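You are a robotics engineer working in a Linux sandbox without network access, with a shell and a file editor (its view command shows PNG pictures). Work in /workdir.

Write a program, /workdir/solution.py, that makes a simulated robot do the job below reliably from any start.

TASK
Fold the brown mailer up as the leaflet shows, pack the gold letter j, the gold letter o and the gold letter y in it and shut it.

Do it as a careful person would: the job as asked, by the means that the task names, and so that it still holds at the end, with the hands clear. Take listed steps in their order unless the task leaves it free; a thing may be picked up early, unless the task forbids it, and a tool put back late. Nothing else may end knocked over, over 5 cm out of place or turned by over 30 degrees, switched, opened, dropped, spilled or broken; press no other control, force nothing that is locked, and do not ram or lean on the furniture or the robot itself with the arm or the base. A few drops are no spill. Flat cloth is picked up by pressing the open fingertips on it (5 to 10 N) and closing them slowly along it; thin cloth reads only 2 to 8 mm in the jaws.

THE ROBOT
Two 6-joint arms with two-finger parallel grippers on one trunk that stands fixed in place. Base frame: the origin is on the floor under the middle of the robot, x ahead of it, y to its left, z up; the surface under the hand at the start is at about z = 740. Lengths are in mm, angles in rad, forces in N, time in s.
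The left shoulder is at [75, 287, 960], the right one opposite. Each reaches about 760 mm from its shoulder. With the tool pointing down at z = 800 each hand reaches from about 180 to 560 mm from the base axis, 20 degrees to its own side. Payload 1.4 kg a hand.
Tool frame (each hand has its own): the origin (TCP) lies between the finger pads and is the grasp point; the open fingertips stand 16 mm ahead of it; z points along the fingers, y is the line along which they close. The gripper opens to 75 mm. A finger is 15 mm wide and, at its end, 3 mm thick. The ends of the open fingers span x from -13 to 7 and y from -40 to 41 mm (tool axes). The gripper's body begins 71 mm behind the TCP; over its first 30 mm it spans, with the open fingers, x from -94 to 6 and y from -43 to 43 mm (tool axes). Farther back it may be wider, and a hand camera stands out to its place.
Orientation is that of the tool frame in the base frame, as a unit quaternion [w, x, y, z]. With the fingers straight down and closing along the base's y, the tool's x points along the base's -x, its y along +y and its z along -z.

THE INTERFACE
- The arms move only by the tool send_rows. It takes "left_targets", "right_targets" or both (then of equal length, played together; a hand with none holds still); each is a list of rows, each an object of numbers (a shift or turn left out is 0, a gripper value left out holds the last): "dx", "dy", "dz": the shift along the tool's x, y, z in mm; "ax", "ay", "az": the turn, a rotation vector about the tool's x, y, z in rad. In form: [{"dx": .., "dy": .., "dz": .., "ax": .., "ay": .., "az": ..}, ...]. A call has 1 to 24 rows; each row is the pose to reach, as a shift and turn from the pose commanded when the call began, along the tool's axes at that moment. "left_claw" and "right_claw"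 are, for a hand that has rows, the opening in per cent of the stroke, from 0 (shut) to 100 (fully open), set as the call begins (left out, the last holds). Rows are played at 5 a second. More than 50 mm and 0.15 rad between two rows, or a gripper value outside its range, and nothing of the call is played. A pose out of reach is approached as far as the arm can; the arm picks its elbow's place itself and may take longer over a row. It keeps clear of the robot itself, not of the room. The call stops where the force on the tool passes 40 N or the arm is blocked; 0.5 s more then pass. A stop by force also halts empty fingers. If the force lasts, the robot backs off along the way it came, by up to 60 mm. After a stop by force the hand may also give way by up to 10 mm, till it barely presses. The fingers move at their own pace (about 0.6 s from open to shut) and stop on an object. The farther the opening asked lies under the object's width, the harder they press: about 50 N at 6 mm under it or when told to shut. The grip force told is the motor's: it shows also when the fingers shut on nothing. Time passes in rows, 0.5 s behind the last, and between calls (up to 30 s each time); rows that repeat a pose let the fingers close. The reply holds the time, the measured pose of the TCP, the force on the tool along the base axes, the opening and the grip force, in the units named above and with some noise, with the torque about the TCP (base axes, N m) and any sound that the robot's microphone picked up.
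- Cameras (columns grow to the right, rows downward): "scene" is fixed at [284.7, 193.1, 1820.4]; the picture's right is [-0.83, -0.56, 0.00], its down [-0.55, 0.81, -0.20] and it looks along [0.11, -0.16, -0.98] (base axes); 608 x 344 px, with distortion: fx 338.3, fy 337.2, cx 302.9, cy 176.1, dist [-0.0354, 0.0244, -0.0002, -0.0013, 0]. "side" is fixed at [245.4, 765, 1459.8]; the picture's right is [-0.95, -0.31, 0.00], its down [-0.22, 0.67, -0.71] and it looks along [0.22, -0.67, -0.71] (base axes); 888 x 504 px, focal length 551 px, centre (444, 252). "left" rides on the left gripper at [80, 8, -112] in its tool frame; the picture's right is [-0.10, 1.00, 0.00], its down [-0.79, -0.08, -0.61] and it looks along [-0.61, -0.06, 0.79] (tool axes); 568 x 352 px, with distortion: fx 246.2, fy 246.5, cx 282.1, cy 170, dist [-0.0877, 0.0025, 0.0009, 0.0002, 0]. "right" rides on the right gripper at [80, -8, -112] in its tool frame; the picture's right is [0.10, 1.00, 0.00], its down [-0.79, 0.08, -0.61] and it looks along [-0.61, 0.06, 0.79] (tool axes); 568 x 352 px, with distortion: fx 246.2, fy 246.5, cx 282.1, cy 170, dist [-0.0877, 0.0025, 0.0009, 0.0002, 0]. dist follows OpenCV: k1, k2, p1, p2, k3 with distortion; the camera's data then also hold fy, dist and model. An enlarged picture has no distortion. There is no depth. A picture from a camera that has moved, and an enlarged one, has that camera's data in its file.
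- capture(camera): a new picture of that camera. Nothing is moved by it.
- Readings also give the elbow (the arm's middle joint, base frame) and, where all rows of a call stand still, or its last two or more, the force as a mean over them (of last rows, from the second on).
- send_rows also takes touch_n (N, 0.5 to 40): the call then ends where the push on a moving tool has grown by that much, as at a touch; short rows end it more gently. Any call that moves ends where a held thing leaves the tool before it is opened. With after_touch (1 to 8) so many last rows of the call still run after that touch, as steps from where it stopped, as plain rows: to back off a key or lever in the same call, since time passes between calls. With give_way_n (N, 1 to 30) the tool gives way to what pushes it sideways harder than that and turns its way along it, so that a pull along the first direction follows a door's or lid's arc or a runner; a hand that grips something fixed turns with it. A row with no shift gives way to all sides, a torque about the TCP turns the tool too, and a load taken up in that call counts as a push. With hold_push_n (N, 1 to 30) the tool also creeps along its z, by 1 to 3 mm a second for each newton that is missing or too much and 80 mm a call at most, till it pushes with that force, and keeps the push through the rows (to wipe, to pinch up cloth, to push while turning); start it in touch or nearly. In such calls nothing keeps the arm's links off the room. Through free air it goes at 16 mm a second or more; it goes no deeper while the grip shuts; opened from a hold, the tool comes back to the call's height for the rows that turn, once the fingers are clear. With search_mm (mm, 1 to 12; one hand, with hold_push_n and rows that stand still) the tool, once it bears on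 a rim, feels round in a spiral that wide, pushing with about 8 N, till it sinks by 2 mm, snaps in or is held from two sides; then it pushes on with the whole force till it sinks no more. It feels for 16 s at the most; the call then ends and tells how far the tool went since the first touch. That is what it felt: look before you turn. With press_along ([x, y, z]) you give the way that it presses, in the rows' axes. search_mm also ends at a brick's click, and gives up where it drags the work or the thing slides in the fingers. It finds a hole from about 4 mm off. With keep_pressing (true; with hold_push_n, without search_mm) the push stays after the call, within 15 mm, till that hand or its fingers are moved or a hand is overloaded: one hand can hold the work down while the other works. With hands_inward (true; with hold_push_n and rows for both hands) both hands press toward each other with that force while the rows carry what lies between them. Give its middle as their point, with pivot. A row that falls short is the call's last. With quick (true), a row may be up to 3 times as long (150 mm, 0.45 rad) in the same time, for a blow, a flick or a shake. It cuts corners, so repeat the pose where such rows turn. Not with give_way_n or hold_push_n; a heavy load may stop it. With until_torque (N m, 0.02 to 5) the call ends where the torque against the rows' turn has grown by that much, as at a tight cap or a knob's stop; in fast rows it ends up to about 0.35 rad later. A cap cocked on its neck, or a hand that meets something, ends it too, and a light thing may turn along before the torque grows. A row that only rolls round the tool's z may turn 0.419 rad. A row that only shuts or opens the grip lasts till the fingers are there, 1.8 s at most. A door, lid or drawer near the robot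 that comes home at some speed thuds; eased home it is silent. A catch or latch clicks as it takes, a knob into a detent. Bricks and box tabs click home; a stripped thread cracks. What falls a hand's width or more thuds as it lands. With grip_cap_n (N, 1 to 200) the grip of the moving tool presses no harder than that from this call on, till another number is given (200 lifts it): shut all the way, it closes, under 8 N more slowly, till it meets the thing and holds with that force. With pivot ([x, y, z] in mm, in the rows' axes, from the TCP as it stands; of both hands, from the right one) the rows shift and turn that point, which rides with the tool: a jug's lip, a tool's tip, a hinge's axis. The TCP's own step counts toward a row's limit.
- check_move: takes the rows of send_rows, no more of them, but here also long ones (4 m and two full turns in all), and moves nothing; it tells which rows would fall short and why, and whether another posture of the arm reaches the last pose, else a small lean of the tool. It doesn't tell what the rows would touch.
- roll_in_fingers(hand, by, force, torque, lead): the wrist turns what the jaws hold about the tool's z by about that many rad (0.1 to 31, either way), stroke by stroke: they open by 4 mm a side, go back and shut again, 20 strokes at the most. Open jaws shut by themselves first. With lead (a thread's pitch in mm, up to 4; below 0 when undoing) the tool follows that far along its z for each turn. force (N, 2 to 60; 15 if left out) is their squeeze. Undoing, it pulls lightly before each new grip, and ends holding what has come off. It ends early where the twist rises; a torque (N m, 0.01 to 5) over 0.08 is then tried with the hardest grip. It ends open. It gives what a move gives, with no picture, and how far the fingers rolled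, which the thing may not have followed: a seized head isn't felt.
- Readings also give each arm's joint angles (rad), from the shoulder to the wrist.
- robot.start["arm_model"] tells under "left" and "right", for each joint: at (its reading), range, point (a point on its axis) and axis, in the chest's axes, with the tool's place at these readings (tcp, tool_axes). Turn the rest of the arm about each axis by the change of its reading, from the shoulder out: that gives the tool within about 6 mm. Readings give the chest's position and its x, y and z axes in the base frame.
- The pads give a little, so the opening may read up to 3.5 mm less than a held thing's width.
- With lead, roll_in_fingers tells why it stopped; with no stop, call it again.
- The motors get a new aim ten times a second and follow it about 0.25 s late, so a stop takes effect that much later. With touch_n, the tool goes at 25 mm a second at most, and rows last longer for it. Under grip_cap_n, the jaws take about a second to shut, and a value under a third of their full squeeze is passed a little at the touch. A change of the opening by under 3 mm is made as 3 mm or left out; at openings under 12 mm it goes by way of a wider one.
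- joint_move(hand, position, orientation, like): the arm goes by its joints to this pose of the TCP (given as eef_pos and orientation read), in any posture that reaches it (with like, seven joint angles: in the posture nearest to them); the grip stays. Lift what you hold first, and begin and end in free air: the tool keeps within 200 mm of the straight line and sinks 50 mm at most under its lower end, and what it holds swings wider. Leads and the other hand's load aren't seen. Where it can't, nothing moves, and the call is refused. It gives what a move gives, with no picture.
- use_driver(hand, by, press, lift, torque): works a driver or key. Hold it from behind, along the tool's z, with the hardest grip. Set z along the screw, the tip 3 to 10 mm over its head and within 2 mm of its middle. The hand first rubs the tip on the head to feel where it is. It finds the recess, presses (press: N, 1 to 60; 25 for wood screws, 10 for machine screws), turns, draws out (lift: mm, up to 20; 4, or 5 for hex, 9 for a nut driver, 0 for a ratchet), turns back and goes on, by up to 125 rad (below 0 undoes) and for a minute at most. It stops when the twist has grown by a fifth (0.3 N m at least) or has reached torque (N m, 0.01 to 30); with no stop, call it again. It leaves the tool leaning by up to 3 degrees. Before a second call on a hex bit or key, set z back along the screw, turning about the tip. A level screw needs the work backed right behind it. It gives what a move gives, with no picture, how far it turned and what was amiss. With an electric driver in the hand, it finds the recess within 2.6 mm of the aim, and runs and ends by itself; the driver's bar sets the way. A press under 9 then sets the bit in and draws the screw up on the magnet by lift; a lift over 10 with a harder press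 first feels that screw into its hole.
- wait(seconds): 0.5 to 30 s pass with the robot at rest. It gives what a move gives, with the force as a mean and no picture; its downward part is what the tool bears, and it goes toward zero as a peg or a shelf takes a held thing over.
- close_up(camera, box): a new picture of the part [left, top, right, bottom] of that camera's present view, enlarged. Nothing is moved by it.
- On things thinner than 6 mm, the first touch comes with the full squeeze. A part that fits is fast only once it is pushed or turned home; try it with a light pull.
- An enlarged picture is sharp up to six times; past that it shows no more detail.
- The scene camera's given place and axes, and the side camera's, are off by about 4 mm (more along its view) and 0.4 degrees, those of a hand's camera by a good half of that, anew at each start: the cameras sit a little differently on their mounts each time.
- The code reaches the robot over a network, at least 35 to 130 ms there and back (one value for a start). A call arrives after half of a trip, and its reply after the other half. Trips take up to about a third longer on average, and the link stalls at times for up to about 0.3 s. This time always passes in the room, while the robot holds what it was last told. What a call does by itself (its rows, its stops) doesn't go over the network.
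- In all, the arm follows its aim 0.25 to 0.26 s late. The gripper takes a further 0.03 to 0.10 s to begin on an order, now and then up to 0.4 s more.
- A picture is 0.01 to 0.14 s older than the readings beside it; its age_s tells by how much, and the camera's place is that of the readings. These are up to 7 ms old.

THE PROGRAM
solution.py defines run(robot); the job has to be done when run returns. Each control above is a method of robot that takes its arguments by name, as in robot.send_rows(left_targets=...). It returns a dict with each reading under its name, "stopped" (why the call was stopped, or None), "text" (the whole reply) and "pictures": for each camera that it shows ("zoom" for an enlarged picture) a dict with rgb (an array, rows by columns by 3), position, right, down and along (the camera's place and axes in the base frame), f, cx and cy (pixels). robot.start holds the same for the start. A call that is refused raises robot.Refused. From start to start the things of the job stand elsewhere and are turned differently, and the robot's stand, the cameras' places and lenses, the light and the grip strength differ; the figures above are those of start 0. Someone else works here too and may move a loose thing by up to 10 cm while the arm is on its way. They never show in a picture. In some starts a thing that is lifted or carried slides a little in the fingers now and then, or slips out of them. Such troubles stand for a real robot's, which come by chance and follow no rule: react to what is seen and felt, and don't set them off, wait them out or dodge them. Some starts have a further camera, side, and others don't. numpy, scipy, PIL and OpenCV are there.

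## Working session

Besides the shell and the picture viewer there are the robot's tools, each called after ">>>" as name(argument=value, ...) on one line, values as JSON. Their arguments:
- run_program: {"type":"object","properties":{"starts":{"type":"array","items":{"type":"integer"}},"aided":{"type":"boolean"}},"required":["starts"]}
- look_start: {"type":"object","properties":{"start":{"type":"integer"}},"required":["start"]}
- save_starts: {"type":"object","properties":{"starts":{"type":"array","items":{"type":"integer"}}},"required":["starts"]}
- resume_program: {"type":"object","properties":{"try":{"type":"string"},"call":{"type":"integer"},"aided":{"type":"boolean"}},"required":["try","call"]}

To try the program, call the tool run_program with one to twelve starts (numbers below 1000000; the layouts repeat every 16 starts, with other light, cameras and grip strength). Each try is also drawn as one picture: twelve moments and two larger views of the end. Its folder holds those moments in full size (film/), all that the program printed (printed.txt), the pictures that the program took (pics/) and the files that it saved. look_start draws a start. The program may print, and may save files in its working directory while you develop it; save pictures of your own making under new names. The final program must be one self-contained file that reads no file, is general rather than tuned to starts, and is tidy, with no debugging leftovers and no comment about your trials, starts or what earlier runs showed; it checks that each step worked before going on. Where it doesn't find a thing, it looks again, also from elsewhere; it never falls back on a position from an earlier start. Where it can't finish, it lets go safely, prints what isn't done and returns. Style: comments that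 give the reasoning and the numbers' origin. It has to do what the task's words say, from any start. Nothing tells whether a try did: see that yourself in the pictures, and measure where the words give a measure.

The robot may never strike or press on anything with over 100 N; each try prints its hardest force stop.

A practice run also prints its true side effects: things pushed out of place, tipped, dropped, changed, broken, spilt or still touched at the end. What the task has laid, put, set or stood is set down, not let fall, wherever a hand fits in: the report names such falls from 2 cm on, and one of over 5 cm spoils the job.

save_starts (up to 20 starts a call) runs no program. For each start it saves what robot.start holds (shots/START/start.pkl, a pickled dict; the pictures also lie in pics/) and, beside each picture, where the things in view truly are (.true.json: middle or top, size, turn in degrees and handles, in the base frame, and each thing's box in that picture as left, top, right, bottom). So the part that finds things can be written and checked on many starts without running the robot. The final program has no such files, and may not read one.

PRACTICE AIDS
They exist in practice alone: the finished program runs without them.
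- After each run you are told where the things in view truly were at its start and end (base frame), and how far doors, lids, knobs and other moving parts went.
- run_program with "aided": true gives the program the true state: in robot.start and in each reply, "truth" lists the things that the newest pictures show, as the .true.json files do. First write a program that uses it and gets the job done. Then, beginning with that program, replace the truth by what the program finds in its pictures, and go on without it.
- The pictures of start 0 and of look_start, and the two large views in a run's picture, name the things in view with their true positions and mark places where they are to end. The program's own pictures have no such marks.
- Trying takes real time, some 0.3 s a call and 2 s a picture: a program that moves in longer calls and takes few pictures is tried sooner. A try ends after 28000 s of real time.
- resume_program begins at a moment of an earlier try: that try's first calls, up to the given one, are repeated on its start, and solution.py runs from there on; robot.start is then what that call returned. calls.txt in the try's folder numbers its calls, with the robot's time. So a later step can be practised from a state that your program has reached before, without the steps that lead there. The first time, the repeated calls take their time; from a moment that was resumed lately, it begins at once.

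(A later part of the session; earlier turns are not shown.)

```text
truly, at the start (base frame, mm): brown mailer middle [337.0, 221.0, 741.0], turned -90.0 degrees; gold letter j middle [444.0, -96.0, 757.0], turned -35.0 degrees; brown mailer inside top [341.0, 221.0, 743.0], turned -90.0 degrees; gold letter o middle [393.0, -168.0, 757.0], turned -35.0 degrees; gold letter y middle [343.0, -240.0, 757.0], turned -35.0 degrees; order board middle [393.0, -168.0, 744.0], turned -35.0 degrees; brown mailer right inner wall middle [338.0, 4.0, 741.0], turned to 0.0 degrees (shut 90.0, open 0.0); brown mailer right wall top middle [338.0, 44.0, 741.0], turned to 0.0 degrees (shut 90.0, open 0.0); brown mailer right outer wall middle [338.0, 85.0, 741.0], turned to 0.0 degrees (shut 90.0, open 0.0); brown mailer front wall middle [239.0, 221.0, 741.0], turned to 0.0 degrees (shut 90.0, open 0.0); brown mailer right front ear middle [240.0, 98.0, 741.0], turned to -0.0 degrees (shut 90.0, open 0.0); brown mailer back wall middle [437.0, 222.0, 741.0], turned to -0.0 degrees (shut 90.0, open 0.0); brown mailer right back ear middle [436.0, 99.0, 741.0], turned to 0.0 degrees (shut 90.0, open 0.0); brown mailer left front ear middle [239.0, 343.0, 741.0], turned to -0.0 degrees (shut 90.0, open 0.0); brown mailer left outer wall middle [337.0, 357.0, 741.0], turned to 0.0 degrees (shut 90.0, open 0.0); brown mailer left back ear middle [435.0, 344.0, 741.0], turned to 0.0 degrees (shut 90.0, open 0.0)
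truly, at the end (base frame, mm): brown mailer middle [396.0, 150.0, 741.0], turned -89.0 degrees; gold letter j middle [382.0, 104.0, 751.0], turned 5.0 degrees; brown mailer inside top [400.0, 150.0, 743.0], turned -89.0 degrees; gold letter o middle [426.0, 152.0, 751.0], turned -106.0 degrees; gold letter y middle [423.0, 205.0, 751.0], turned -91.0 degrees; brown mailer left wall top middle [394.0, 245.0, 817.0], turned to 82.4 degrees (shut 90.0, open 0.0); brown mailer left front ear middle [360.0, 244.0, 778.0], turned to 89.6 degrees (shut 90.0, open 0.0); brown mailer left outer wall middle [394.0, 248.0, 779.0], turned to 89.7 degrees (shut 90.0, open 0.0); brown mailer left inner wall middle [394.0, 241.0, 780.0], turned to 97.0 degrees (shut 90.0, open 0.0); brown mailer left lid wing middle [396.0, 237.0, 786.0], turned to 89.3 degrees (shut 90.0, open 0.0); brown mailer left back ear middle [427.0, 245.0, 777.0], turned to 89.6 degrees (shut 90.0, open 0.0)
truly, parts that move: brown mailer right inner wall turns from 90 (shut) to 0 (open) degrees: 0 at the start, 0 to 112.8 on the way, 85.8 at the end; brown mailer right wall top turns from 90 (shut) to 0 (open) degrees: 0 at the start, -1.8 to 97.9 on the way, 93.6 at the end; brown mailer right outer wall turns from 90 (shut) to 0 (open) degrees: 0 at the start, -0.2 to 90.4 on the way, 89.7 at the end; brown mailer front wall turns from 90 (shut) to 0 (open) degrees: 0 at the start, -2.3 to 92.2 on the way, 89.3 at the end; brown mailer right front ear turns from 90 (shut) to 0 (open) degrees: -0 at the start, -0 to 172 on the way, 89.6 at the end; brown mailer back wall turns from 90 (shut) to 0 (open) degrees: -0 at the start, -0.7 to 91 on the way, 91 at the end; brown mailer right back ear turns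 from 90 (shut) to 0 (open) degrees: 0 at the start, 0 to 172 on the way, 89.6 at the end; brown mailer left front ear turns from 90 (shut) to 0 (open) degrees: -0 at the start, -0 to 172 on the way, 89.6 at the end
DONE 525 1042.7

start 149: the program ran to its end; ended at 1469 s after 764 calls; force stops 1, the hardest at 40 N; side effects: none; picture: runs/057_start149/film.png
truly, at the start (base frame, mm): brown mailer middle [372.0, 174.0, 741.0], turned -87.0 degrees; gold letter j middle [246.0, -182.0, 757.0], turned 91.0 degrees; brown mailer inside top [376.0, 174.0, 743.0], turned -87.0 degrees; gold letter o middle [334.0, -181.0, 757.0], turned 91.0 degrees; gold letter y middle [422.0, -180.0, 757.0], turned 91.0 degrees; order board middle [334.0, -181.0, 744.0], turned 91.0 degrees; brown mailer front wall middle [273.0, 169.0, 741.0], turned to 0.0 degrees (shut 90.0, open 0.0); brown mailer right front ear middle [280.0, 46.0, 741.0], turned to -0.0 degrees (shut 90.0, open 0.0); brown mailer right outer wall middle [378.0, 38.0, 741.0], turned to 0.0 degrees (shut 90.0, open 0.0); brown mailer right inner wall middle [382.0, -43.0, 741.0], turned to 0.0 degrees (shut 90.0, open 0.0); brown mailer right wall top middle [380.0, -3.0, 741.0], turned to 0.0 degrees (shut 90.0, open 0.0); brown mailer back wall middle [471.0, 178.0, 741.0], turned to -0.0 degrees (shut 90.0, open 0.0); brown mailer left front ear middle [268.0, 291.0, 741.0], turned to -0.0 degrees (shut 90.0, open 0.0); brown mailer right back ear middle [475.0, 56.0, 741.0], turned to 0.0 degrees (shut 90.0, open 0.0); brown mailer left outer wall middle [365.0, 310.0, 741.0], turned to 0.0 degrees (shut 90.0, open 0.0); brown mailer left wall top middle [363.0, 350.0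, 741.0], turned to 0.0 degrees (shut 90.0, open 0.0)
truly, at the end (base frame, mm): brown mailer middle [382.0, 134.0, 741.0], turned -84.0 degrees; gold letter j middle [387.0, 196.0, 750.0], turned 79.0 degrees; brown mailer inside top [386.0, 134.0, 743.0], turned -84.0 degrees; gold letter o middle [358.0, 132.0, 751.0], turned 79.0 degrees; brown mailer left wall top middle [372.0, 228.0, 817.0], turned to 89.6 degrees (shut 90.0, open 0.0); brown mailer left front ear middle [338.0, 225.0, 778.0], turned to 89.6 degrees (shut 90.0, open 0.0); brown mailer left outer wall middle [371.0, 232.0, 779.0], turned to 89.6 degrees (shut 90.0, open 0.0); brown mailer left lid wing middle [372.0, 220.0, 795.0], turned to 89.1 degrees (shut 90.0, open 0.0); brown mailer left inner wall middle [372.0, 224.0, 780.0], turned to 89.8 degrees (shut 90.0, open 0.0); brown mailer left back ear middle [405.0, 232.0, 778.0], turned to 89.6 degrees (shut 90.0, open 0.0)
truly, parts that move: brown mailer front wall turns from 90 (shut) to 0 (open) degrees: 0 at the start, 0 to 92.2 on the way, 89.4 at the end; brown mailer right front ear turns from 90 (shut) to 0 (open) degrees: -0 at the start, -0 to 172 on the way, 89.6 at the end; brown mailer right outer wall turns from 90 (shut) to 0 (open) degrees: 0 at the start, -0.1 to 90.4 on the way, 89.6 at the end; brown mailer right inner wall turns from 90 (shut) to 0 (open) degrees: 0 at the start, 0 to 108.3 on the way, 86.8 at the end; brown mailer right wall top turns from 90 (shut) to 0 (open) degrees: 0 at the start, -1.7 to 98.3 on the way, 92.7 at the end; brown mailer back wall turns from 90 (shut) to 0 (open) degrees: -0 at the start, -0.3 to 91 on the way, 89.6 at the end; brown mailer left front ear turns from 90 (shut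) to 0 (open) degrees: -0 at the start, -0.1 to 172 on the way, 89.6 at the end; brown mailer right back ear turns from 90 (shut) to 0 (open) degrees: 0 at the start, 0 to 171.8 on the way, 89.6 at the end
Setback in standing the first ear up: a panel's end slips from the finger.
Setback in standing the first ear up: a panel's end slips from the finger.
Setback in standing the first ear up: a panel's end slips from the finger.
STOPPED 764 close_lid Unfinished('shutting the lid did not work in four attempts')

start 151: the program ran to its end; ended at 656 s after 333 calls; force stops 1, the hardest at 40 N; side effects: none; picture: runs/057_start151/film.png
truly, at the start (base frame, mm): brown mailer middle [329.0, 171.0, 741.0], turned -90.0 degrees; gold letter j middle [317.0, -154.0, 757.0], turned 41.0 degrees; brown mailer inside top [333.0, 171.0, 743.0], turned -90.0 degrees; gold letter o middle [374.0, -220.0, 757.0], turned 41.0 degrees; gold letter y middle [433.0, -286.0, 757.0], turned 41.0 degrees; brown mailer right outer wall middle [329.0, 35.0, 741.0], turned to 0.0 degrees (shut 90.0, open 0.0); brown mailer right wall top middle [329.0, -6.0, 741.0], turned to 0.0 degrees (shut 90.0, open 0.0); brown mailer right front ear middle [231.0, 48.0, 741.0], turned to -0.0 degrees (shut 90.0, open 0.0); brown mailer right back ear middle [426.0, 48.0, 741.0], turned to 0.0 degrees (shut 90.0, open 0.0); brown mailer front wall middle [230.0, 171.0, 741.0], turned to 0.0 degrees (shut 90.0, open 0.0); brown mailer back wall middle [428.0, 171.0, 741.0], turned to -0.0 degrees (shut 90.0, open 0.0); brown mailer right inner wall middle [329.0, -46.0, 741.0], turned to 0.0 degrees (shut 90.0, open 0.0); order board middle [374.0, -220.0, 744.0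], turned 41.0 degrees; brown mailer right lid wing middle [525.0, 56.0, 741.0], turned to 0.0 degrees (shut 90.0, open 0.0); brown mailer left outer wall middle [328.0, 307.0, 741.0], turned to 0.0 degrees (shut 90.0, open 0.0); brown mailer lid middle [525.0, 171.0, 741.0], turned to -0.0 degrees (shut 90.0, open 0.0)
truly, at the end (base frame, mm): brown mailer middle [369.0, 199.0, 741.0], turned -91.0 degrees; gold letter j middle [314.0, -158.0, 757.0], turned 43.0 degrees; brown mailer inside top [373.0, 199.0, 743.0], turned -91.0 degrees; gold letter o middle [373.0, -224.0, 757.0], turned 43.0 degrees; gold letter y middle [433.0, -289.0, 757.0], turned 43.0 degrees; brown mailer left inner wall middle [373.0, 414.0, 753.0], turned to 18.2 degrees (shut 90.0, open 0.0); brown mailer left front ear middle [274.0, 323.0, 742.0], turned to 0.1 degrees (shut 90.0, open 0.0); brown mailer left wall top middle [373.0, 376.0, 742.0], turned to -0.9 degrees (shut 90.0, open 0.0); brown mailer left outer wall middle [372.0, 335.0, 742.0], turned to 0.1 degrees (shut 90.0, open 0.0); brown mailer front wall middle [270.0, 201.0, 742.0], turned to 0.1 degrees (shut 90.0, open 0.0); brown mailer left back ear middle [469.0, 293.0, 769.0], turned to 86.6 degrees (shut 90.0, open 0.0)
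truly, parts that move: brown mailer right outer wall turns from 90 (shut) to 0 (open) degrees: 0 at the start, -2.1 to 0.8 on the way, 0.1 at the end; brown mailer right wall top turns from 90 (shut) to 0 (open) degrees: 0 at the start, -5.7 to 1.6 on the way, -1.2 at the end; brown mailer right front ear turns from 90 (shut) to 0 (open) degrees: -0 at the start, -0 to 0.1 on the way, 0.1 at the end; brown mailer right back ear turns from 90 (shut) to 0 (open) degrees: 0 at the start, 0 to 0.7 on the way, -0 at the end; brown mailer front wall turns from 90 (shut) to 0 (open) degrees: 0 at the start, 0 to 0.1 on the way, 0.1 at the end; brown mailer back wall turns from 90 (shut) to 0 (open) degrees: -0 at the start, -1.1 to -0 on the way, -0 at the end; brown mailer right inner wall turns from 90 (shut) to 0 (open) degrees: 0 at the start, 0 to 46.9 on the way, 14.5 at the end; brown mailer right lid wing turns from 90 (shut) to 0 (open) degrees: 0 at the start, 0 to 1.2 on the way, 0.9 at the end
Setback in standing the first ear up: a panel's end slips from the finger.
Setback in standing the other ears up: a panel's end slips from the finger.
Setback in standing the other ears up: a panel's end slips from the finger.
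Setback in standing the other ears up: a panel's end slips from the finger.
Setback in standing the other ears up: a panel's end slips from the finger.
STOPPED 333 stand_ears Unfinished('standing the other ears up did not work in four attempts')

start 152: the program ran to its end; ended at 1143 s after 589 calls; force stops 0; side effects: none; picture: runs/057_start152/film.png
truly, at the start (base frame, mm): brown mailer middle [385.0, 253.0, 741.0], turned -107.0 degrees; gold letter j middle [399.0, -75.0, 757.0], turned 93.0 degrees; brown mailer inside top [389.0, 252.0, 743.0], turned -107.0 degrees; gold letter o middle [487.0, -71.0, 757.0], turned 93.0 degrees; gold letter y middle [574.0, -67.0, 757.0], turned 93.0 degrees; brown mailer front wall middle [290.0, 282.0, 741.0], turned to 0.0 degrees (shut 90.0, open 0.0); brown mailer right outer wall middle [345.0, 123.0, 741.0], turned to 0.0 degrees (shut 90.0, open 0.0); brown mailer right front ear middle [256.0, 164.0, 741.0], turned to -0.0 degrees (shut 90.0, open 0.0); brown mailer right wall top middle [333.0, 84.0, 741.0], turned to 0.0 degrees (shut 90.0, open 0.0); brown mailer back wall middle [480.0, 224.0, 741.0], turned to -0.0 degrees (shut 90.0, open 0.0); brown mailer right back ear middle [442.0, 107.0, 741.0], turned to 0.0 degrees (shut 90.0, open 0.0); brown mailer right inner wall middle [322.0, 45.0, 741.0], turned to 0.0 degrees (shut 90.0, open 0.0); brown mailer left front ear middle [327.0, 399.0, 741.0], turned to -0.0 degrees (shut 90.0, open 0.0); brown mailer left outer wall middle [424.0, 383.0, 741.0], turned to 0.0 degrees (shut 90.0, open 0.0); brown mailer left back ear middle [514.0, 342.0, 741.0], turned to 0.0 degrees (shut 90.0, open 0.0); brown mailer left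 wall top middle [436.0, 422.0, 741.0], turned to 0.0 degrees (shut 90.0, open 0.0)
truly, at the end (base frame, mm): brown mailer middle [328.0, 134.0, 741.0], turned -3.0 degrees; brown mailer inside top [328.0, 138.0, 743.0], turned -3.0 degrees; gold letter o middle [322.0, 143.0, 751.0], turned 160.0 degrees; gold letter y middle [272.0, 112.0, 751.0], turned 175.0 degrees; brown mailer left lid wing middle [241.0, 155.0, 865.0], turned to 86.7 degrees (shut 90.0, open 0.0); brown mailer lid middle [330.0, 177.0, 874.0], turned to 17.0 degrees (shut 90.0, open 0.0); brown mailer left back ear middle [235.0, 172.0, 778.0], turned to 89.6 degrees (shut 90.0, open 0.0); brown mailer back wall middle [331.0, 195.0, 779.0], turned to 90.1 degrees (shut 90.0, open 0.0); brown mailer left wall top middle [233.0, 138.0, 816.0], turned to 91.0 degrees (shut 90.0, open 0.0); brown mailer tuck flap middle [328.0, 128.0, 919.0], turned to 92.9 degrees (shut 90.0, open 0.0)
truly, parts that move: brown mailer front wall turns from 90 (shut) to 0 (open) degrees: 0 at the start, 0 to 92.2 on the way, 89.6 at the end; brown mailer right outer wall turns from 90 (shut) to 0 (open) degrees: 0 at the start, -0.1 to 90.3 on the way, 89.7 at the end; brown mailer right front ear turns from 90 (shut) to 0 (open) degrees: -0 at the start, -0 to 171.9 on the way, 89.6 at the end; brown mailer right wall top turns from 90 (shut) to 0 (open) degrees: 0 at the start, -0.4 to 97.9 on the way, 94.5 at the end; brown mailer back wall turns from 90 (shut) to 0 (open) degrees: -0 at the start, -0.1 to 91.1 on the way, 90.1 at the end; brown mailer right back ear turns from 90 (shut) to 0 (open) degrees: 0 at the start, 0 to 171.7 on the way, 89.6 at the end; brown mailer right inner wall turns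 from 90 (shut) to 0 (open) degrees: 0 at the start, 0 to 111.6 on the way, 84.5 at the end; brown mailer left front ear turns from 90 (shut) to 0 (open) degrees: -0 at the start, -0 to 172 on the way, 89.6 at the end
Setback in packing the letters: the letter j is not in the fingers.
Setback in shutting the lid: a pose was out of the left arm's reach.
Setback in shutting the lid: a pose was out of the left arm's reach.
STOPPED 589 close_lid Unfinished('the mailer cannot be made out')

start 153: the program ran to its end; ended at 1074 s after 554 calls; force stops 2, the hardest at 40 N; side effects: none; picture: runs/057_start153/film.png
truly, at the start (base frame, mm): brown mailer middle [282.0, 52.0, 741.0], turned -106.0 degrees; gold letter j middle [532.0, -318.0, 757.0], turned -100.0 degrees; brown mailer inside top [285.0, 51.0, 743.0], turned -106.0 degrees; gold letter o middle [445.0, -302.0, 757.0], turned -100.0 degrees; gold letter y middle [359.0, -287.0, 757.0], turned -100.0 degrees; brown mailer right outer wall middle [244.0, -79.0, 741.0], turned to 0.0 degrees (shut 90.0, open 0.0); brown mailer back wall middle [377.0, 24.0, 741.0], turned to -0.0 degrees (shut 90.0, open 0.0); brown mailer right back ear middle [341.0, -93.0, 741.0], turned to 0.0 degrees (shut 90.0, open 0.0); brown mailer right wall top middle [232.0, -118.0, 741.0], turned to 0.0 degrees (shut 90.0, open 0.0); brown mailer front wall middle [187.0, 79.0, 741.0], turned to 0.0 degrees (shut 90.0, open 0.0); brown mailer right front ear middle [154.0, -39.0, 741.0], turned to -0.0 degrees (shut 90.0, open 0.0); brown mailer right inner wall middle [221.0, -157.0, 741.0], turned to 0.0 degrees (shut 90.0, open 0.0); order board middle [445.0, -302.0, 744.0], turned -100.0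 degrees; brown mailer right lid wing middle [438.0, -114.0, 741.0], turned to 0.0 degrees (shut 90.0, open 0.0); brown mailer left outer wall middle [320.0, 182.0, 741.0], turned to 0.0 degrees (shut 90.0, open 0.0); brown mailer lid middle [470.0, -3.0, 741.0], turned to -0.0 degrees (shut 90.0, open 0.0)
truly, at the end (base frame, mm): brown mailer middle [375.0, 144.0, 741.0], turned -92.0 degrees; gold letter j middle [354.0, 96.0, 751.0], turned -5.0 degrees; brown mailer inside top [379.0, 144.0, 743.0], turned -92.0 degrees; gold letter o middle [405.0, 142.0, 751.0], turned -112.0 degrees; gold letter y middle [408.0, 198.0, 751.0], turned -93.0 degrees; brown mailer left wall top middle [379.0, 239.0, 816.0], turned to 91.7 degrees (shut 90.0, open 0.0); brown mailer left front ear middle [345.0, 241.0, 778.0], turned to 89.6 degrees (shut 90.0, open 0.0); brown mailer left outer wall middle [380.0, 243.0, 779.0], turned to 89.6 degrees (shut 90.0, open 0.0); brown mailer left inner wall middle [379.0, 235.0, 779.0], turned to 87.7 degrees (shut 90.0, open 0.0); brown mailer left lid wing middle [380.0, 231.0, 786.0], turned to 89.2 degrees (shut 90.0, open 0.0); brown mailer left back ear middle [412.0, 238.0, 777.0], turned to 89.6 degrees (shut 90.0, open 0.0)
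truly, parts that move: brown mailer right outer wall turns from 90 (shut) to 0 (open) degrees: 0 at the start, -0.2 to 90.4 on the way, 89.7 at the end; brown mailer back wall turns from 90 (shut) to 0 (open) degrees: -0 at the start, -1 to 91 on the way, 91 at the end; brown mailer right back ear turns from 90 (shut) to 0 (open) degrees: 0 at the start, -0.1 to 171.9 on the way, 89.6 at the end; brown mailer right wall top turns from 90 (shut) to 0 (open) degrees: 0 at the start, -1.2 to 98.1 on the way, 92.5 at the end; brown mailer front wall turns from 90 (shut) to 0 (open) degrees: 0 at the start, -3.3 to 92.2 on the way, 89.3 at the end; brown mailer right front ear turns from 90 (shut) to 0 (open) degrees: -0 at the start, -0 to 172 on the way, 89.6 at the end; brown mailer right inner wall turns from 90 (shut) to 0 (open) degrees: 0 at the start, 0 to 110.8 on the way, 87 at the end; brown mailer right lid wing turns from 90 (shut) to 0 (open) degrees: 0 at the start, 0 to 163.4 on the way, 89.2 at the end
Setback in standing the other ears up: a panel's end slips from the finger.
DONE 554 1073.9

start 155: the program ran to its end; ended at 639 s after 353 calls; force stops 0; side effects: none; picture: runs/057_start155/film.png
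truly, at the start (base frame, mm): brown mailer middle [342.0, 130.0, 741.0], turned -72.0 degrees; gold letter j middle [621.0, -192.0, 757.0], turned -88.0 degrees; brown mailer inside top [345.0, 132.0, 743.0], turned -72.0 degrees; gold letter o middle [533.0, -194.0, 757.0], turned -88.0 degrees; gold letter y middle [445.0, -197.0, 757.0], turned -88.0 degrees; brown mailer front wall middle [248.0, 100.0, 741.0], turned to 0.0 degrees (shut 90.0, open 0.0); brown mailer right outer wall middle [383.0, 1.0, 741.0], turned to 0.0 degrees (shut 90.0, open 0.0); brown mailer right front ear middle [286.0, -16.0, 741.0], turned to -0.0 degrees (shut 90.0, open 0.0); brown mailer back wall middle [436.0, 161.0, 741.0], turned to -0.0 degrees (shut 90.0, open 0.0); brown mailer right wall top middle [396.0, -38.0, 741.0], turned to 0.0 degrees (shut 90.0, open 0.0); brown mailer right back ear middle [472.0, 43.0, 741.0], turned to 0.0 degrees (shut 90.0, open 0.0); brown mailer left front ear middle [211.0, 217.0, 741.0], turned to -0.0 degrees (shut 90.0, open 0.0); brown mailer left outer wall middle [300.0, 260.0, 741.0], turned to 0.0 degrees (shut 90.0, open 0.0); brown mailer right inner wall middle [408.0, -76.0, 741.0], turned to 0.0 degrees (shut 90.0, open 0.0); brown mailer left back ear middle [397.0, 277.0, 741.0], turned to 0.0 degrees (shut 90.0, open 0.0); brown mailer left wall top middle [288.0, 299.0, 741.0], turned to 0.0 degrees (shut 90.0, open 0.0)
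truly, at the end (base frame, mm): brown mailer middle [366.0, 204.0, 741.0], turned -89.0 degrees; gold letter j middle [621.0, -192.0, 757.0], turned -88.0 degrees; brown mailer inside top [370.0, 204.0, 743.0], turned -89.0 degrees; gold letter o middle [533.0, -194.0, 757.0], turned -88.0 degrees; gold letter y middle [445.0, -197.0, 757.0], turned -88.0 degrees; brown mailer left inner wall middle [364.0, 421.0, 744.0], turned to 3.0 degrees (shut 90.0, open 0.0); brown mailer left front ear middle [267.0, 325.0, 742.0], turned to 1.1 degrees (shut 90.0, open 0.0); brown mailer left wall top middle [364.0, 381.0, 742.0], turned to 0.3 degrees (shut 90.0, open 0.0); brown mailer left outer wall middle [365.0, 340.0, 742.0], turned to 0.0 degrees (shut 90.0, open 0.0); brown mailer front wall middle [267.0, 203.0, 742.0], turned to 0.0 degrees (shut 90.0, open 0.0); brown mailer left back ear middle [463.0, 300.0, 769.0], turned to 88.8 degrees (shut 90.0, open 0.0)
truly, parts that move: brown mailer front wall turns from 90 (shut) to 0 (open) degrees: 0 at the start, -4.4 to 0.1 on the way, 0 at the end; brown mailer right outer wall turns from 90 (shut) to 0 (open) degrees: 0 at the start, -0.1 to 0.1 on the way, 0.1 at the end; brown mailer right front ear turns from 90 (shut) to 0 (open) degrees: -0 at the start, -0 to 51.4 on the way, 17.4 at the end; brown mailer back wall turns from 90 (shut) to 0 (open) degrees: -0 at the start, -1 to 0.2 on the way, 0 at the end; brown mailer right wall top turns from 90 (shut) to 0 (open) degrees: 0 at the start, -0.4 to 1.2 on the way, -0.1 at the end; brown mailer right back ear turns from 90 (shut) to 0 (open) degrees: 0 at the start, 0 to 48.9 on the way, 19.4 at the end; brown mailer left front ear turns from 90 (shut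) to 0 (open) degrees: -0 at the start, -0 to 1.6 on the way, 1.1 at the end; brown mailer left outer wall turns from 90 (shut) to 0 (open) degrees: 0 at the start, 0 to 0.7 on the way, 0 at the end
Setback in standing the other ears up: a panel's end slips from the finger.
Setback in standing the other ears up: a panel's end slips from the finger.
Setback in standing the other ears up: a pose was out of the right arm's reach.
Setback in standing the other ears up: the right arm cannot get there: it found no way there; nothing moved.
STOPPED 353 stand_ears Unfinished('standing the other ears up did not work in four attempts')

start 156: the program ran to its end; ended at 1455 s after 735 calls; force stops 4, the hardest at 40 N; side effects: none; picture: runs/057_start156/film.png
truly, at the start (base frame, mm): brown mailer middle [412.0, 170.0, 741.0], turned -68.0 degrees; gold letter j middle [549.0, -147.0, 757.0], turned -92.0 degrees; brown mailer inside top [416.0, 171.0, 743.0], turned -68.0 degrees; gold letter o middle [462.0, -144.0, 757.0], turned -92.0 degrees; gold letter y middle [374.0, -140.0, 757.0], turned -92.0 degrees; brown mailer front wall middle [321.0, 132.0, 741.0], turned to 0.0 degrees (shut 90.0, open 0.0); brown mailer left front ear middle [275.0, 246.0, 741.0], turned to -0.0 degrees (shut 90.0, open 0.0); brown mailer right front ear middle [369.0, 19.0, 741.0], turned to -0.0 degrees (shut 90.0, open 0.0); brown mailer left outer wall middle [360.0, 296.0, 741.0], turned to 0.0 degrees (shut 90.0, open 0.0); brown mailer right outer wall middle [464.0, 44.0, 741.0], turned to 0.0 degrees (shut 90.0, open 0.0); brown mailer left wall top middle [345.0, 333.0, 741.0], turned to 0.0 degrees (shut 90.0, open 0.0); brown mailer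 back wall middle [504.0, 208.0, 741.0], turned to -0.0 degrees (shut 90.0, open 0.0); brown mailer right wall top middle [480.0, 6.0, 741.0], turned to 0.0 degrees (shut 90.0, open 0.0); brown mailer left inner wall middle [329.0, 370.0, 741.0], turned to 0.0 degrees (shut 90.0, open 0.0); brown mailer left back ear middle [456.0, 320.0, 741.0], turned to 0.0 degrees (shut 90.0, open 0.0); brown mailer right back ear middle [549.0, 94.0, 741.0], turned to 0.0 degrees (shut 90.0, open 0.0)
truly, at the end (base frame, mm): brown mailer middle [381.0, 152.0, 741.0], turned -90.0 degrees; gold letter j middle [363.0, 102.0, 751.0], turned 2.0 degrees; brown mailer inside top [385.0, 152.0, 743.0], turned -90.0 degrees; gold letter o middle [408.0, 153.0, 751.0], turned -107.0 degrees; gold letter y middle [407.0, 208.0, 751.0], turned -93.0 degrees; brown mailer left wall top middle [381.0, 247.0, 817.0], turned to 80.2 degrees (shut 90.0, open 0.0); brown mailer left front ear middle [347.0, 247.0, 778.0], turned to 89.6 degrees (shut 90.0, open 0.0); brown mailer left outer wall middle [381.0, 250.0, 779.0], turned to 89.7 degrees (shut 90.0, open 0.0); brown mailer left inner wall middle [381.0, 243.0, 781.0], turned to 99.2 degrees (shut 90.0, open 0.0); brown mailer left lid wing middle [383.0, 239.0, 786.0], turned to 89.3 degrees (shut 90.0, open 0.0); brown mailer left back ear middle [414.0, 247.0, 777.0], turned to 89.6 degrees (shut 90.0, open 0.0)
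truly, parts that move: brown mailer front wall turns from 90 (shut) to 0 (open) degrees: 0 at the start, -0.3 to 92.2 on the way, 89.3 at the end; brown mailer left front ear turns from 90 (shut) to 0 (open) degrees: -0 at the start, -0 to 172 on the way, 89.6 at the end; brown mailer right front ear turns from 90 (shut) to 0 (open) degrees: -0 at the start, -0 to 172 on the way, 89.6 at the end; brown mailer left outer wall turns from 90 (shut) to 0 (open) degrees: 0 at the start, -0.1 to 90.3 on the way, 89.7 at the end; brown mailer right outer wall turns from 90 (shut) to 0 (open) degrees: 0 at the start, -0.1 to 90.5 on the way, 89.6 at the end; brown mailer left wall top turns from 90 (shut) to 0 (open) degrees: 0 at the start, -0.7 to 98.2 on the way, 80.2 at the end; brown mailer back wall turns from 90 (shut) to 0 (open) degrees: -0 at the start, -0.9 to 91 on the way, 91 at the end; brown mailer right wall top turns from 90 (shut) to 0 (open) degrees: 0 at the start, -1.4 to 95.3 on the way, 90.5 at the end
Setback in standing the first ear up: a panel's end slips from the finger.
Setback in standing the first ear up: a panel's end slips from the finger.
Setback in standing the other ears up: a panel's end slips from the finger.
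Setback in raising front and back and locking the left wall: the left hand is blocked.
DONE 735 1455.0

start 157: the program ran to its end; ended at 1422 s after 729 calls; force stops 2, the hardest at 40 N; side effects: none; picture: runs/057_start157/film.png
truly, at the start (base frame, mm): brown mailer middle [375.0, 173.0, 741.0], turned -105.0 degrees; gold letter j middle [461.0, -166.0, 757.0], turned 72.0 degrees; brown mailer inside top [379.0, 172.0, 743.0], turned -105.0 degrees; gold letter o middle [544.0, -194.0, 757.0], turned 72.0 degrees; gold letter y middle [628.0, -221.0, 757.0], turned 72.0 degrees; brown mailer front wall middle [280.0, 198.0, 741.0], turned to 0.0 degrees (shut 90.0, open 0.0); brown mailer right front ear middle [250.0, 80.0, 741.0], turned to -0.0 degrees (shut 90.0, open 0.0); brown mailer right outer wall middle [341.0, 42.0, 741.0], turned to 0.0 degrees (shut 90.0, open 0.0); brown mailer right wall top middle [330.0, 2.0, 741.0], turned to 0.0 degrees (shut 90.0, open 0.0); brown mailer back wall middle [471.0, 148.0, 741.0], turned to -0.0 degrees (shut 90.0, open 0.0); brown mailer right back ear middle [438.0, 30.0, 741.0], turned to 0.0 degrees (shut 90.0, open 0.0); brown mailer right inner wall middle [320.0, -37.0, 741.0], turned to 0.0 degrees (shut 90.0, open 0.0); brown mailer left front ear middle [313.0, 317.0, 741.0], turned to -0.0 degrees (shut 90.0, open 0.0); brown mailer left outer wall middle [410.0, 305.0, 741.0], turned to 0.0 degrees (shut 90.0, open 0.0); brown mailer left back ear middle [501.0, 267.0, 741.0], turned to 0.0 degrees (shut 90.0, open 0.0); brown mailer left wall top middle [421.0, 344.0, 741.0], turned to 0.0 degrees (shut 90.0, open 0.0)
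truly, at the end (base frame, mm): brown mailer middle [372.0, 150.0, 741.0], turned -88.0 degrees; gold letter j middle [392.0, 208.0, 751.0], turned 69.0 degrees; brown mailer inside top [376.0, 150.0, 743.0], turned -88.0 degrees; gold letter o middle [365.0, 145.0, 751.0], turned 94.0 degrees; gold letter y middle [373.0, 93.0, 751.0], turned 93.0 degrees; brown mailer left wall top middle [369.0, 245.0, 816.0], turned to 91.6 degrees (shut 90.0, open 0.0); brown mailer left front ear middle [335.0, 244.0, 778.0], turned to 89.6 degrees (shut 90.0, open 0.0); brown mailer left outer wall middle [369.0, 249.0, 779.0], turned to 89.6 degrees (shut 90.0, open 0.0); brown mailer left inner wall middle [369.0, 242.0, 779.0], turned to 87.8 degrees (shut 90.0, open 0.0); brown mailer left lid wing middle [371.0, 238.0, 786.0], turned to 89.2 degrees (shut 90.0, open 0.0); brown mailer left back ear middle [402.0, 246.0, 777.0], turned to 89.6 degrees (shut 90.0, open 0.0)
truly, parts that move: brown mailer front wall turns from 90 (shut) to 0 (open) degrees: 0 at the start, -4.3 to 92.2 on the way, 89.3 at the end; brown mailer right front ear turns from 90 (shut) to 0 (open) degrees: -0 at the start, -0 to 171.8 on the way, 89.6 at the end; brown mailer right outer wall turns from 90 (shut) to 0 (open) degrees: 0 at the start, -0.1 to 90.4 on the way, 89.7 at the end; brown mailer right wall top turns from 90 (shut) to 0 (open) degrees: 0 at the start, -1.5 to 98.1 on the way, 93.9 at the end; brown mailer back wall turns from 90 (shut) to 0 (open) degrees: -0 at the start, -0.9 to 91 on the way, 91 at the end; brown mailer right back ear turns from 90 (shut) to 0 (open) degrees: 0 at the start, -0.1 to 171.7 on the way, 89.6 at the end; brown mailer right inner wall turns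 from 90 (shut) to 0 (open) degrees: 0 at the start, 0 to 108 on the way, 85.5 at the end; brown mailer left front ear turns from 90 (shut) to 0 (open) degrees: -0 at the start, -0 to 172 on the way, 89.6 at the end
Setback in standing the first ear up: a panel's end slips from the finger.
Setback in standing the first ear up: a panel's end slips from the finger.
Setback in standing the other ears up: a panel's end slips from the finger.
Setback in standing the other ears up: a panel's end slips from the finger.
Setback in standing the other ears up: a panel's end slips from the finger.
DONE 729 1421.5

start 159: the program ran to its end; ended at 1145 s after 610 calls; force stops 2, the hardest at 40 N; side effects: none; picture: runs/057_start159/film.png
truly, at the start (base frame, mm): brown mailer middle [365.0, 119.0, 741.0], turned -82.0 degrees; gold letter j middle [487.0, -324.0, 757.0], turned -130.0 degrees; brown mailer inside top [368.0, 120.0, 743.0], turned -82.0 degrees; gold letter o middle [420.0, -267.0, 757.0], turned -130.0 degrees; gold letter y middle [352.0, -211.0, 757.0], turned -130.0 degrees; brown mailer right front ear middle [286.0, -17.0, 741.0], turned to -0.0 degrees (shut 90.0, open 0.0); brown mailer front wall middle [267.0, 105.0, 741.0], turned to 0.0 degrees (shut 90.0, open 0.0); order board middle [420.0, -267.0, 744.0], turned -130.0 degrees; brown mailer right outer wall middle [384.0, -16.0, 741.0], turned to 0.0 degrees (shut 90.0, open 0.0); brown mailer right wall top middle [390.0, -56.0, 741.0], turned to 0.0 degrees (shut 90.0, open 0.0); brown mailer right inner wall middle [396.0, -96.0, 741.0], turned to 0.0 degrees (shut 90.0, open 0.0); brown mailer left front ear middle [250.0, 226.0, 741.0], turned to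 -0.0 degrees (shut 90.0, open 0.0); brown mailer right back ear middle [479.0, 12.0, 741.0], turned to 0.0 degrees (shut 90.0, open 0.0); brown mailer back wall middle [463.0, 133.0, 741.0], turned to -0.0 degrees (shut 90.0, open 0.0); brown mailer left outer wall middle [345.0, 254.0, 741.0], turned to 0.0 degrees (shut 90.0, open 0.0); brown mailer left wall top middle [339.0, 294.0, 741.0], turned to 0.0 degrees (shut 90.0, open 0.0)
truly, at the end (base frame, mm): brown mailer middle [354.0, 161.0, 741.0], turned 5.0 degrees; gold letter j middle [412.0, 135.0, 751.0], turned 99.0 degrees; brown mailer inside top [353.0, 165.0, 743.0], turned 5.0 degrees; gold letter o middle [349.0, 185.0, 751.0], turned -7.0 degrees; gold letter y middle [286.0, 177.0, 751.0], turned 5.0 degrees; brown mailer lid middle [349.0, 212.0, 876.0], turned to 8.1 degrees (shut 90.0, open 0.0); brown mailer left lid wing middle [259.0, 177.0, 872.0], turned to 76.9 degrees (shut 90.0, open 0.0); brown mailer tuck flap middle [353.0, 172.0, 924.0], turned to 100.2 degrees (shut 90.0, open 0.0); brown mailer back wall middle [348.0, 222.0, 779.0], turned to 90.5 degrees (shut 90.0, open 0.0); brown mailer left back ear middle [256.0, 186.0, 777.0], turned to 89.6 degrees (shut 90.0, open 0.0); brown mailer left wall top middle [259.0, 152.0, 816.0], turned to 93.7 degrees (shut 90.0, open 0.0); order board middle [420.0, -268.0, 744.0], turned -130.0 degrees
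truly, parts that move: brown mailer right front ear turns from 90 (shut) to 0 (open) degrees: -0 at the start, -0 to 172 on the way, 89.6 at the end; brown mailer front wall turns from 90 (shut) to 0 (open) degrees: 0 at the start, -4.5 to 92.2 on the way, 90.3 at the end; brown mailer right outer wall turns from 90 (shut) to 0 (open) degrees: 0 at the start, -0.1 to 90.3 on the way, 89.7 at the end; brown mailer right wall top turns from 90 (shut) to 0 (open) degrees: 0 at the start, -0.8 to 98.1 on the way, 92.3 at the end; brown mailer right inner wall turns from 90 (shut) to 0 (open) degrees: 0 at the start, 0 to 112.1 on the way, 87 at the end; brown mailer left front ear turns from 90 (shut) to 0 (open) degrees: -0 at the start, -0 to 172 on the way, 89.6 at the end; brown mailer right back ear turns from 90 (shut) to 0 (open) degrees: 0 at the start, 0 to 171.9 on the way, 89.6 at the end; brown mailer back wall turns from 90 (shut) to 0 (open) degrees: -0 at the start, -0.9 to 91 on the way, 90.5 at the end
Setback in shutting the lid: the left arm cannot get there: it found no way there; nothing moved.
Setback in shutting the lid: a pose was out of the left arm's reach.
Setback in shutting the lid: a pose was out of the left arm's reach.
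STOPPED 610 close_lid Unfinished('the mailer cannot be made out')
```

```bash
cd /workdir; cat dev/lg.sh; grep -E "tips|raised|retreat" runs/057_start151/log.txt | cut -c1-170 | head -50
```

```text
#!/bin/bash
# lg.sh RUN from-pattern lines
sed -n "/$2/,\$p" /workdir/runs/$1/log.txt | head -${3:-40} | sed 's/ (the readings are from.*//; s/; the commanded pose.*//; s/\. / /g; s/\.\]/]/g; s/  */ /g; s/\[ /[/g; s/out of reach, approached as far as the arm can: row [0-9]*//' | cut -c1-${4:-150}
64 tips 0.0/2.7 w61 F4 -1.3/0.6 w61 F18 -1.6/0.5 w56 F18
65 raised l [ 96. 105.   8.] F [-1. -1. 14.] w 13.8 Lbe=0
74 tips -0.2/3.5 w61 F4 -1.6/0.8 w61 F18 -1.6/0.6 w58 F19
75 raised l [ 96. 107.   9.] F [-1.  1. 14.] w 17.2 Lbe=0
84 tips 0.1/5.0 w61 F6 -1.7/1.0 w61 F19 -1.4/0.8 w45 F19
85 raised l [ 95. 106.   3.] F [3. 0. 8.] w 0.0 Lbe=-0
87 !! retreat Setback("a panel's end slips from the finger") ['stand_first_ear', 'straddle'] box[327. 172.   0.] t0 
109 tips 0.5/2.9 w61 F4 -0.9/0.5 w61 F17 -1.3/0.5 w45 F18
110 raised l [ 96. 113.  26.] F [-2.  1. 18.] w 45.1 Lbe=51
141 tips -1.1/4.7 w75 F19 -6.0/-3.0 w74 F32 -5.7/-2.8 w73 F32
142 raised l [-16. 205.  29.] F [-1. -2. 26.] w 71.7 Li=49
153 tips 3.2/6.1 w75 F3 0.7/2.1 w75 F15 0.7/0.6 w59 F16
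154 raised l [   2. -199.   12.] F [ 0. -0.  8.] w 21.2 Ri=0
164 tips 3.0/4.6 w74 F3 0.5/0.5 w75 F16 0.6/-0.6 w56 F17
165 raised l [  -4. -196.    4.] F [ 2. -1.  4.] w 0.0 Ri=0
176 tips 3.0/2.8 w74 F3 0.1/-1.3 w75 F17 0.7/-1.0 w58 F18
177 raised l [   3. -202.   12.] F [ 2. -1. 10.] w 23.3 Ri=1
179 !! retreat Setback("a panel's end slips from the finger") ['stand_ears', 'straddle'] box[367. 196.  -1.] t0 Lbe=87
193 tips 3.1/5.9 w74 F4 0.6/2.2 w74 F16 0.9/1.2 w52 F17
194 raised l [   2. -198.    9.] F [ 1. -1.  7.] w 12.6 Ri=1
205 tips 3.0/4.5 w74 F4 0.6/0.4 w75 F17 0.6/-0.3 w52 F17
206 raised l [   2. -201.   11.] F [ 3. -2.  6.] w 16.8 Ri=1
217 tips 3.0/2.9 w75 F2 0.6/-1.2 w75 F16 0.5/-1.3 w56 F16
218 raised l [   3. -202.   10.] F [ 1. -2.  7.] w 18.9 Ri=1
220 !! retreat Setback("a panel's end slips from the finger") ['stand_ears', 'straddle'] box[362. 210.  -4.] t0 Lbe=87
242 tips 3.2/6.6 w75 F4 0.7/2.2 w75 F17 0.9/0.8 w59 F16
243 raised l [   4. -199.   11.] F [ 2. -1.  7.] w 18.5 Ri=1
253 tips 2.9/4.3 w75 F5 0.5/0.6 w75 F17 0.6/-0.2 w52 F18
254 raised l [  -4. -195.    4.] F [ 1. -1.  5.] w 0.0 Ri=1
265 tips 3.0/3.3 w75 F4 0.6/-0.7 w75 F17 0.4/-1.2 w55 F17
266 raised l [   3. -204.   11.] F [ 4. -2.  6.] w 17.9 Ri=1
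268 !! retreat Setback("a panel's end slips from the finger") ['stand_ears', 'straddle'] box[365. 203.  -2.] t0 Lbe=87
282 tips 2.9/5.7 w75 F3 0.8/1.9 w75 F16 0.7/0.8 w55 F16
283 raised l [   5. -203.   10.] F [ 3. -1. 10.] w 17.9 Ri=1
293 tips 2.9/4.4 w75 F3 0.4/0.3 w75 F16 0.9/-0.6 w58 F16
294 raised l [   6. -208.   31.] F [ 1.  1. 20.] w 58.1 Ri=47
304 tips 3.3/4.6 w61 F4 0.2/0.8 w61 F19 0.3/-0.5 w42 F19
305 raised l [  96. -108.    2.] F [ 2.  3. 12.] w 0.0 Rbe=-0
314 tips 3.1/2.6 w61 F4 -0.1/-1.0 w61 F17 0.2/-1.7 w44 F19
315 raised l [  95. -107.    3.] F [ 1.  2. 12.] w 0.0 Rbe=-0
324 tips 3.0/1.1 w61 F3 0.5/-1.6 w61 F18 0.2/-1.8 w47 F19
325 raised l [  96. -113.    7.] F [ 3. -1. 11.] w 10.0 Rbe=-0
327 !! retreat Setback("a panel's end slips from the finger") ['stand_ears', 'straddle'] box[368. 200.  -1.] t0 Ri=14 Lbe=87
333 !! retreat Unfinished('standing the other ears up did not work in four attempts') ['attempt'] box[368. 200.  -1.] t0 Li=18 Lbe=87
```

```bash
cd /workdir; for r in 145 147 152; do echo == $r; grep -E "tips|raised" runs/057_start$r/log.txt | cut -c1-150 | head -14; done
```

```text
== 145
65 tips -1.3/2.4 w61 F2 -4.1/-1.8 w61 F17 -4.0/-1.8 w56 F16
66 raised l [ 95. 112.  20.] F [-0.  1. 18.] w 52.8 Lbe=50
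95 tips -0.9/1.6 w74 F2 -2.7/-0.6 w74 F17 -2.1/-0.5 w60 F16
96 raised l [-13. 206.  30.] F [ 1.  3. 19.] w 58.4 Li=46
107 tips 2.3/-0.4 w75 F2 -0.7/-2.7 w75 F17 -0.8/-2.8 w64 F17
108 raised l [   7. -204.   28.] F [ 3. -4. 15.] w 64.0 Ri=46
118 tips 1.9/-0.9 w61 F2 -1.7/-3.8 w61 F18 -1.9/-3.9 w49 F18
119 raised l [  97. -113.   22.] F [ 2. -2. 16.] w 49.0 Rbe=50
129 tips 2.2/-0.7 w61 F3 0.6/-1.7 w61 F16 0.8/-1.5 w51 F17
130 raised l [ -80. -112.   22.] F [ 1.  0. 17.] w 51.1 Rfe=51
140 tips -0.8/2.0 w61 F2 -1.9/0.4 w61 F18 -1.9/0.3 w50 F19
141 raised l [-74. 110.  24.] F [ 1. -0. 18.] w 49.0 Lfe=51
== 147
64 tips -1.4/1.4 w61 F4 -3.8/-1.8 w61 F17 -4.0/-1.8 w53 F15
65 raised l [ 93. 112.  21.] F [-1.  1. 17.] w 51.5 Lbe=51
94 tips -1.6/1.2 w75 F2 -3.3/-1.2 w75 F16 -3.6/-1.2 w64 F15
95 raised l [-15. 205.  27.] F [ 1.  1. 18.] w 64.0 Li=46
106 tips 2.4/0.3 w75 F1 -0.8/-2.8 w75 F16 -0.9/-2.8 w61 F16
107 raised l [   4. -203.   28.] F [-0. -0. 16.] w 61.2 Ri=46
117 tips 2.0/-0.6 w61 F2 -1.8/-3.8 w61 F17 -1.8/-3.7 w48 F18
118 raised l [  96. -112.   21.] F [-2. -1. 19.] w 48.0 Rbe=50
128 tips 3.5/0.7 w61 F2 1.1/-1.4 w61 F15 0.9/-1.4 w48 F16
129 raised l [ -86. -112.   23.] F [ 0. -0. 20.] w 48.0 Rfe=50
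139 tips 0.1/3.2 w61 F1 -1.3/1.1 w61 F16 -1.4/0.9 w50 F16
140 raised l [-86. 112.  23.] F [ 1.  1. 16.] w 49.5 Lfe=51
== 152
64 tips -0.6/2.0 w61 F1 -7.2/-5.1 w61 F18 -6.9/-4.8 w52 F17
65 raised l [ 97. 110.  17.] F [ 0. -0. 19.] w 51.7 Lbe=50
94 tips -0.2/2.3 w75 F2 -4.3/-2.3 w75 F18 -4.2/-2.3 w65 F18
95 raised l [-13. 203.  24.] F [-0.  1. 18.] w 65.2 Li=46
105 tips 2.7/0.6 w75 F3 -2.2/-4.2 w75 F18 -2.3/-4.1 w63 F17
106 raised l [   4. -206.   24.] F [ 1. -0. 18.] w 63.2 Ri=46
116 tips 2.3/-0.6 w61 F2 -4.5/-6.5 w61 F21 -4.6/-6.5 w48 F17
117 raised l [  96. -111.   18.] F [ 2. -0. 18.] w 47.5 Rbe=50
127 tips 4.2/1.0 w62 F3 0.3/-2.3 w62 F17 0.3/-2.2 w50 F17
128 raised l [ -88. -111.   21.] F [-1.  1. 18.] w 46.4 Rfe=51
138 tips 0.6/3.7 w61 F3 -2.6/0.1 w61 F18 -2.2/-0.0 w49 F17
139 raised l [-87. 111.  21.] F [-0. -1. 21.] w 49.1 Lfe=50
```

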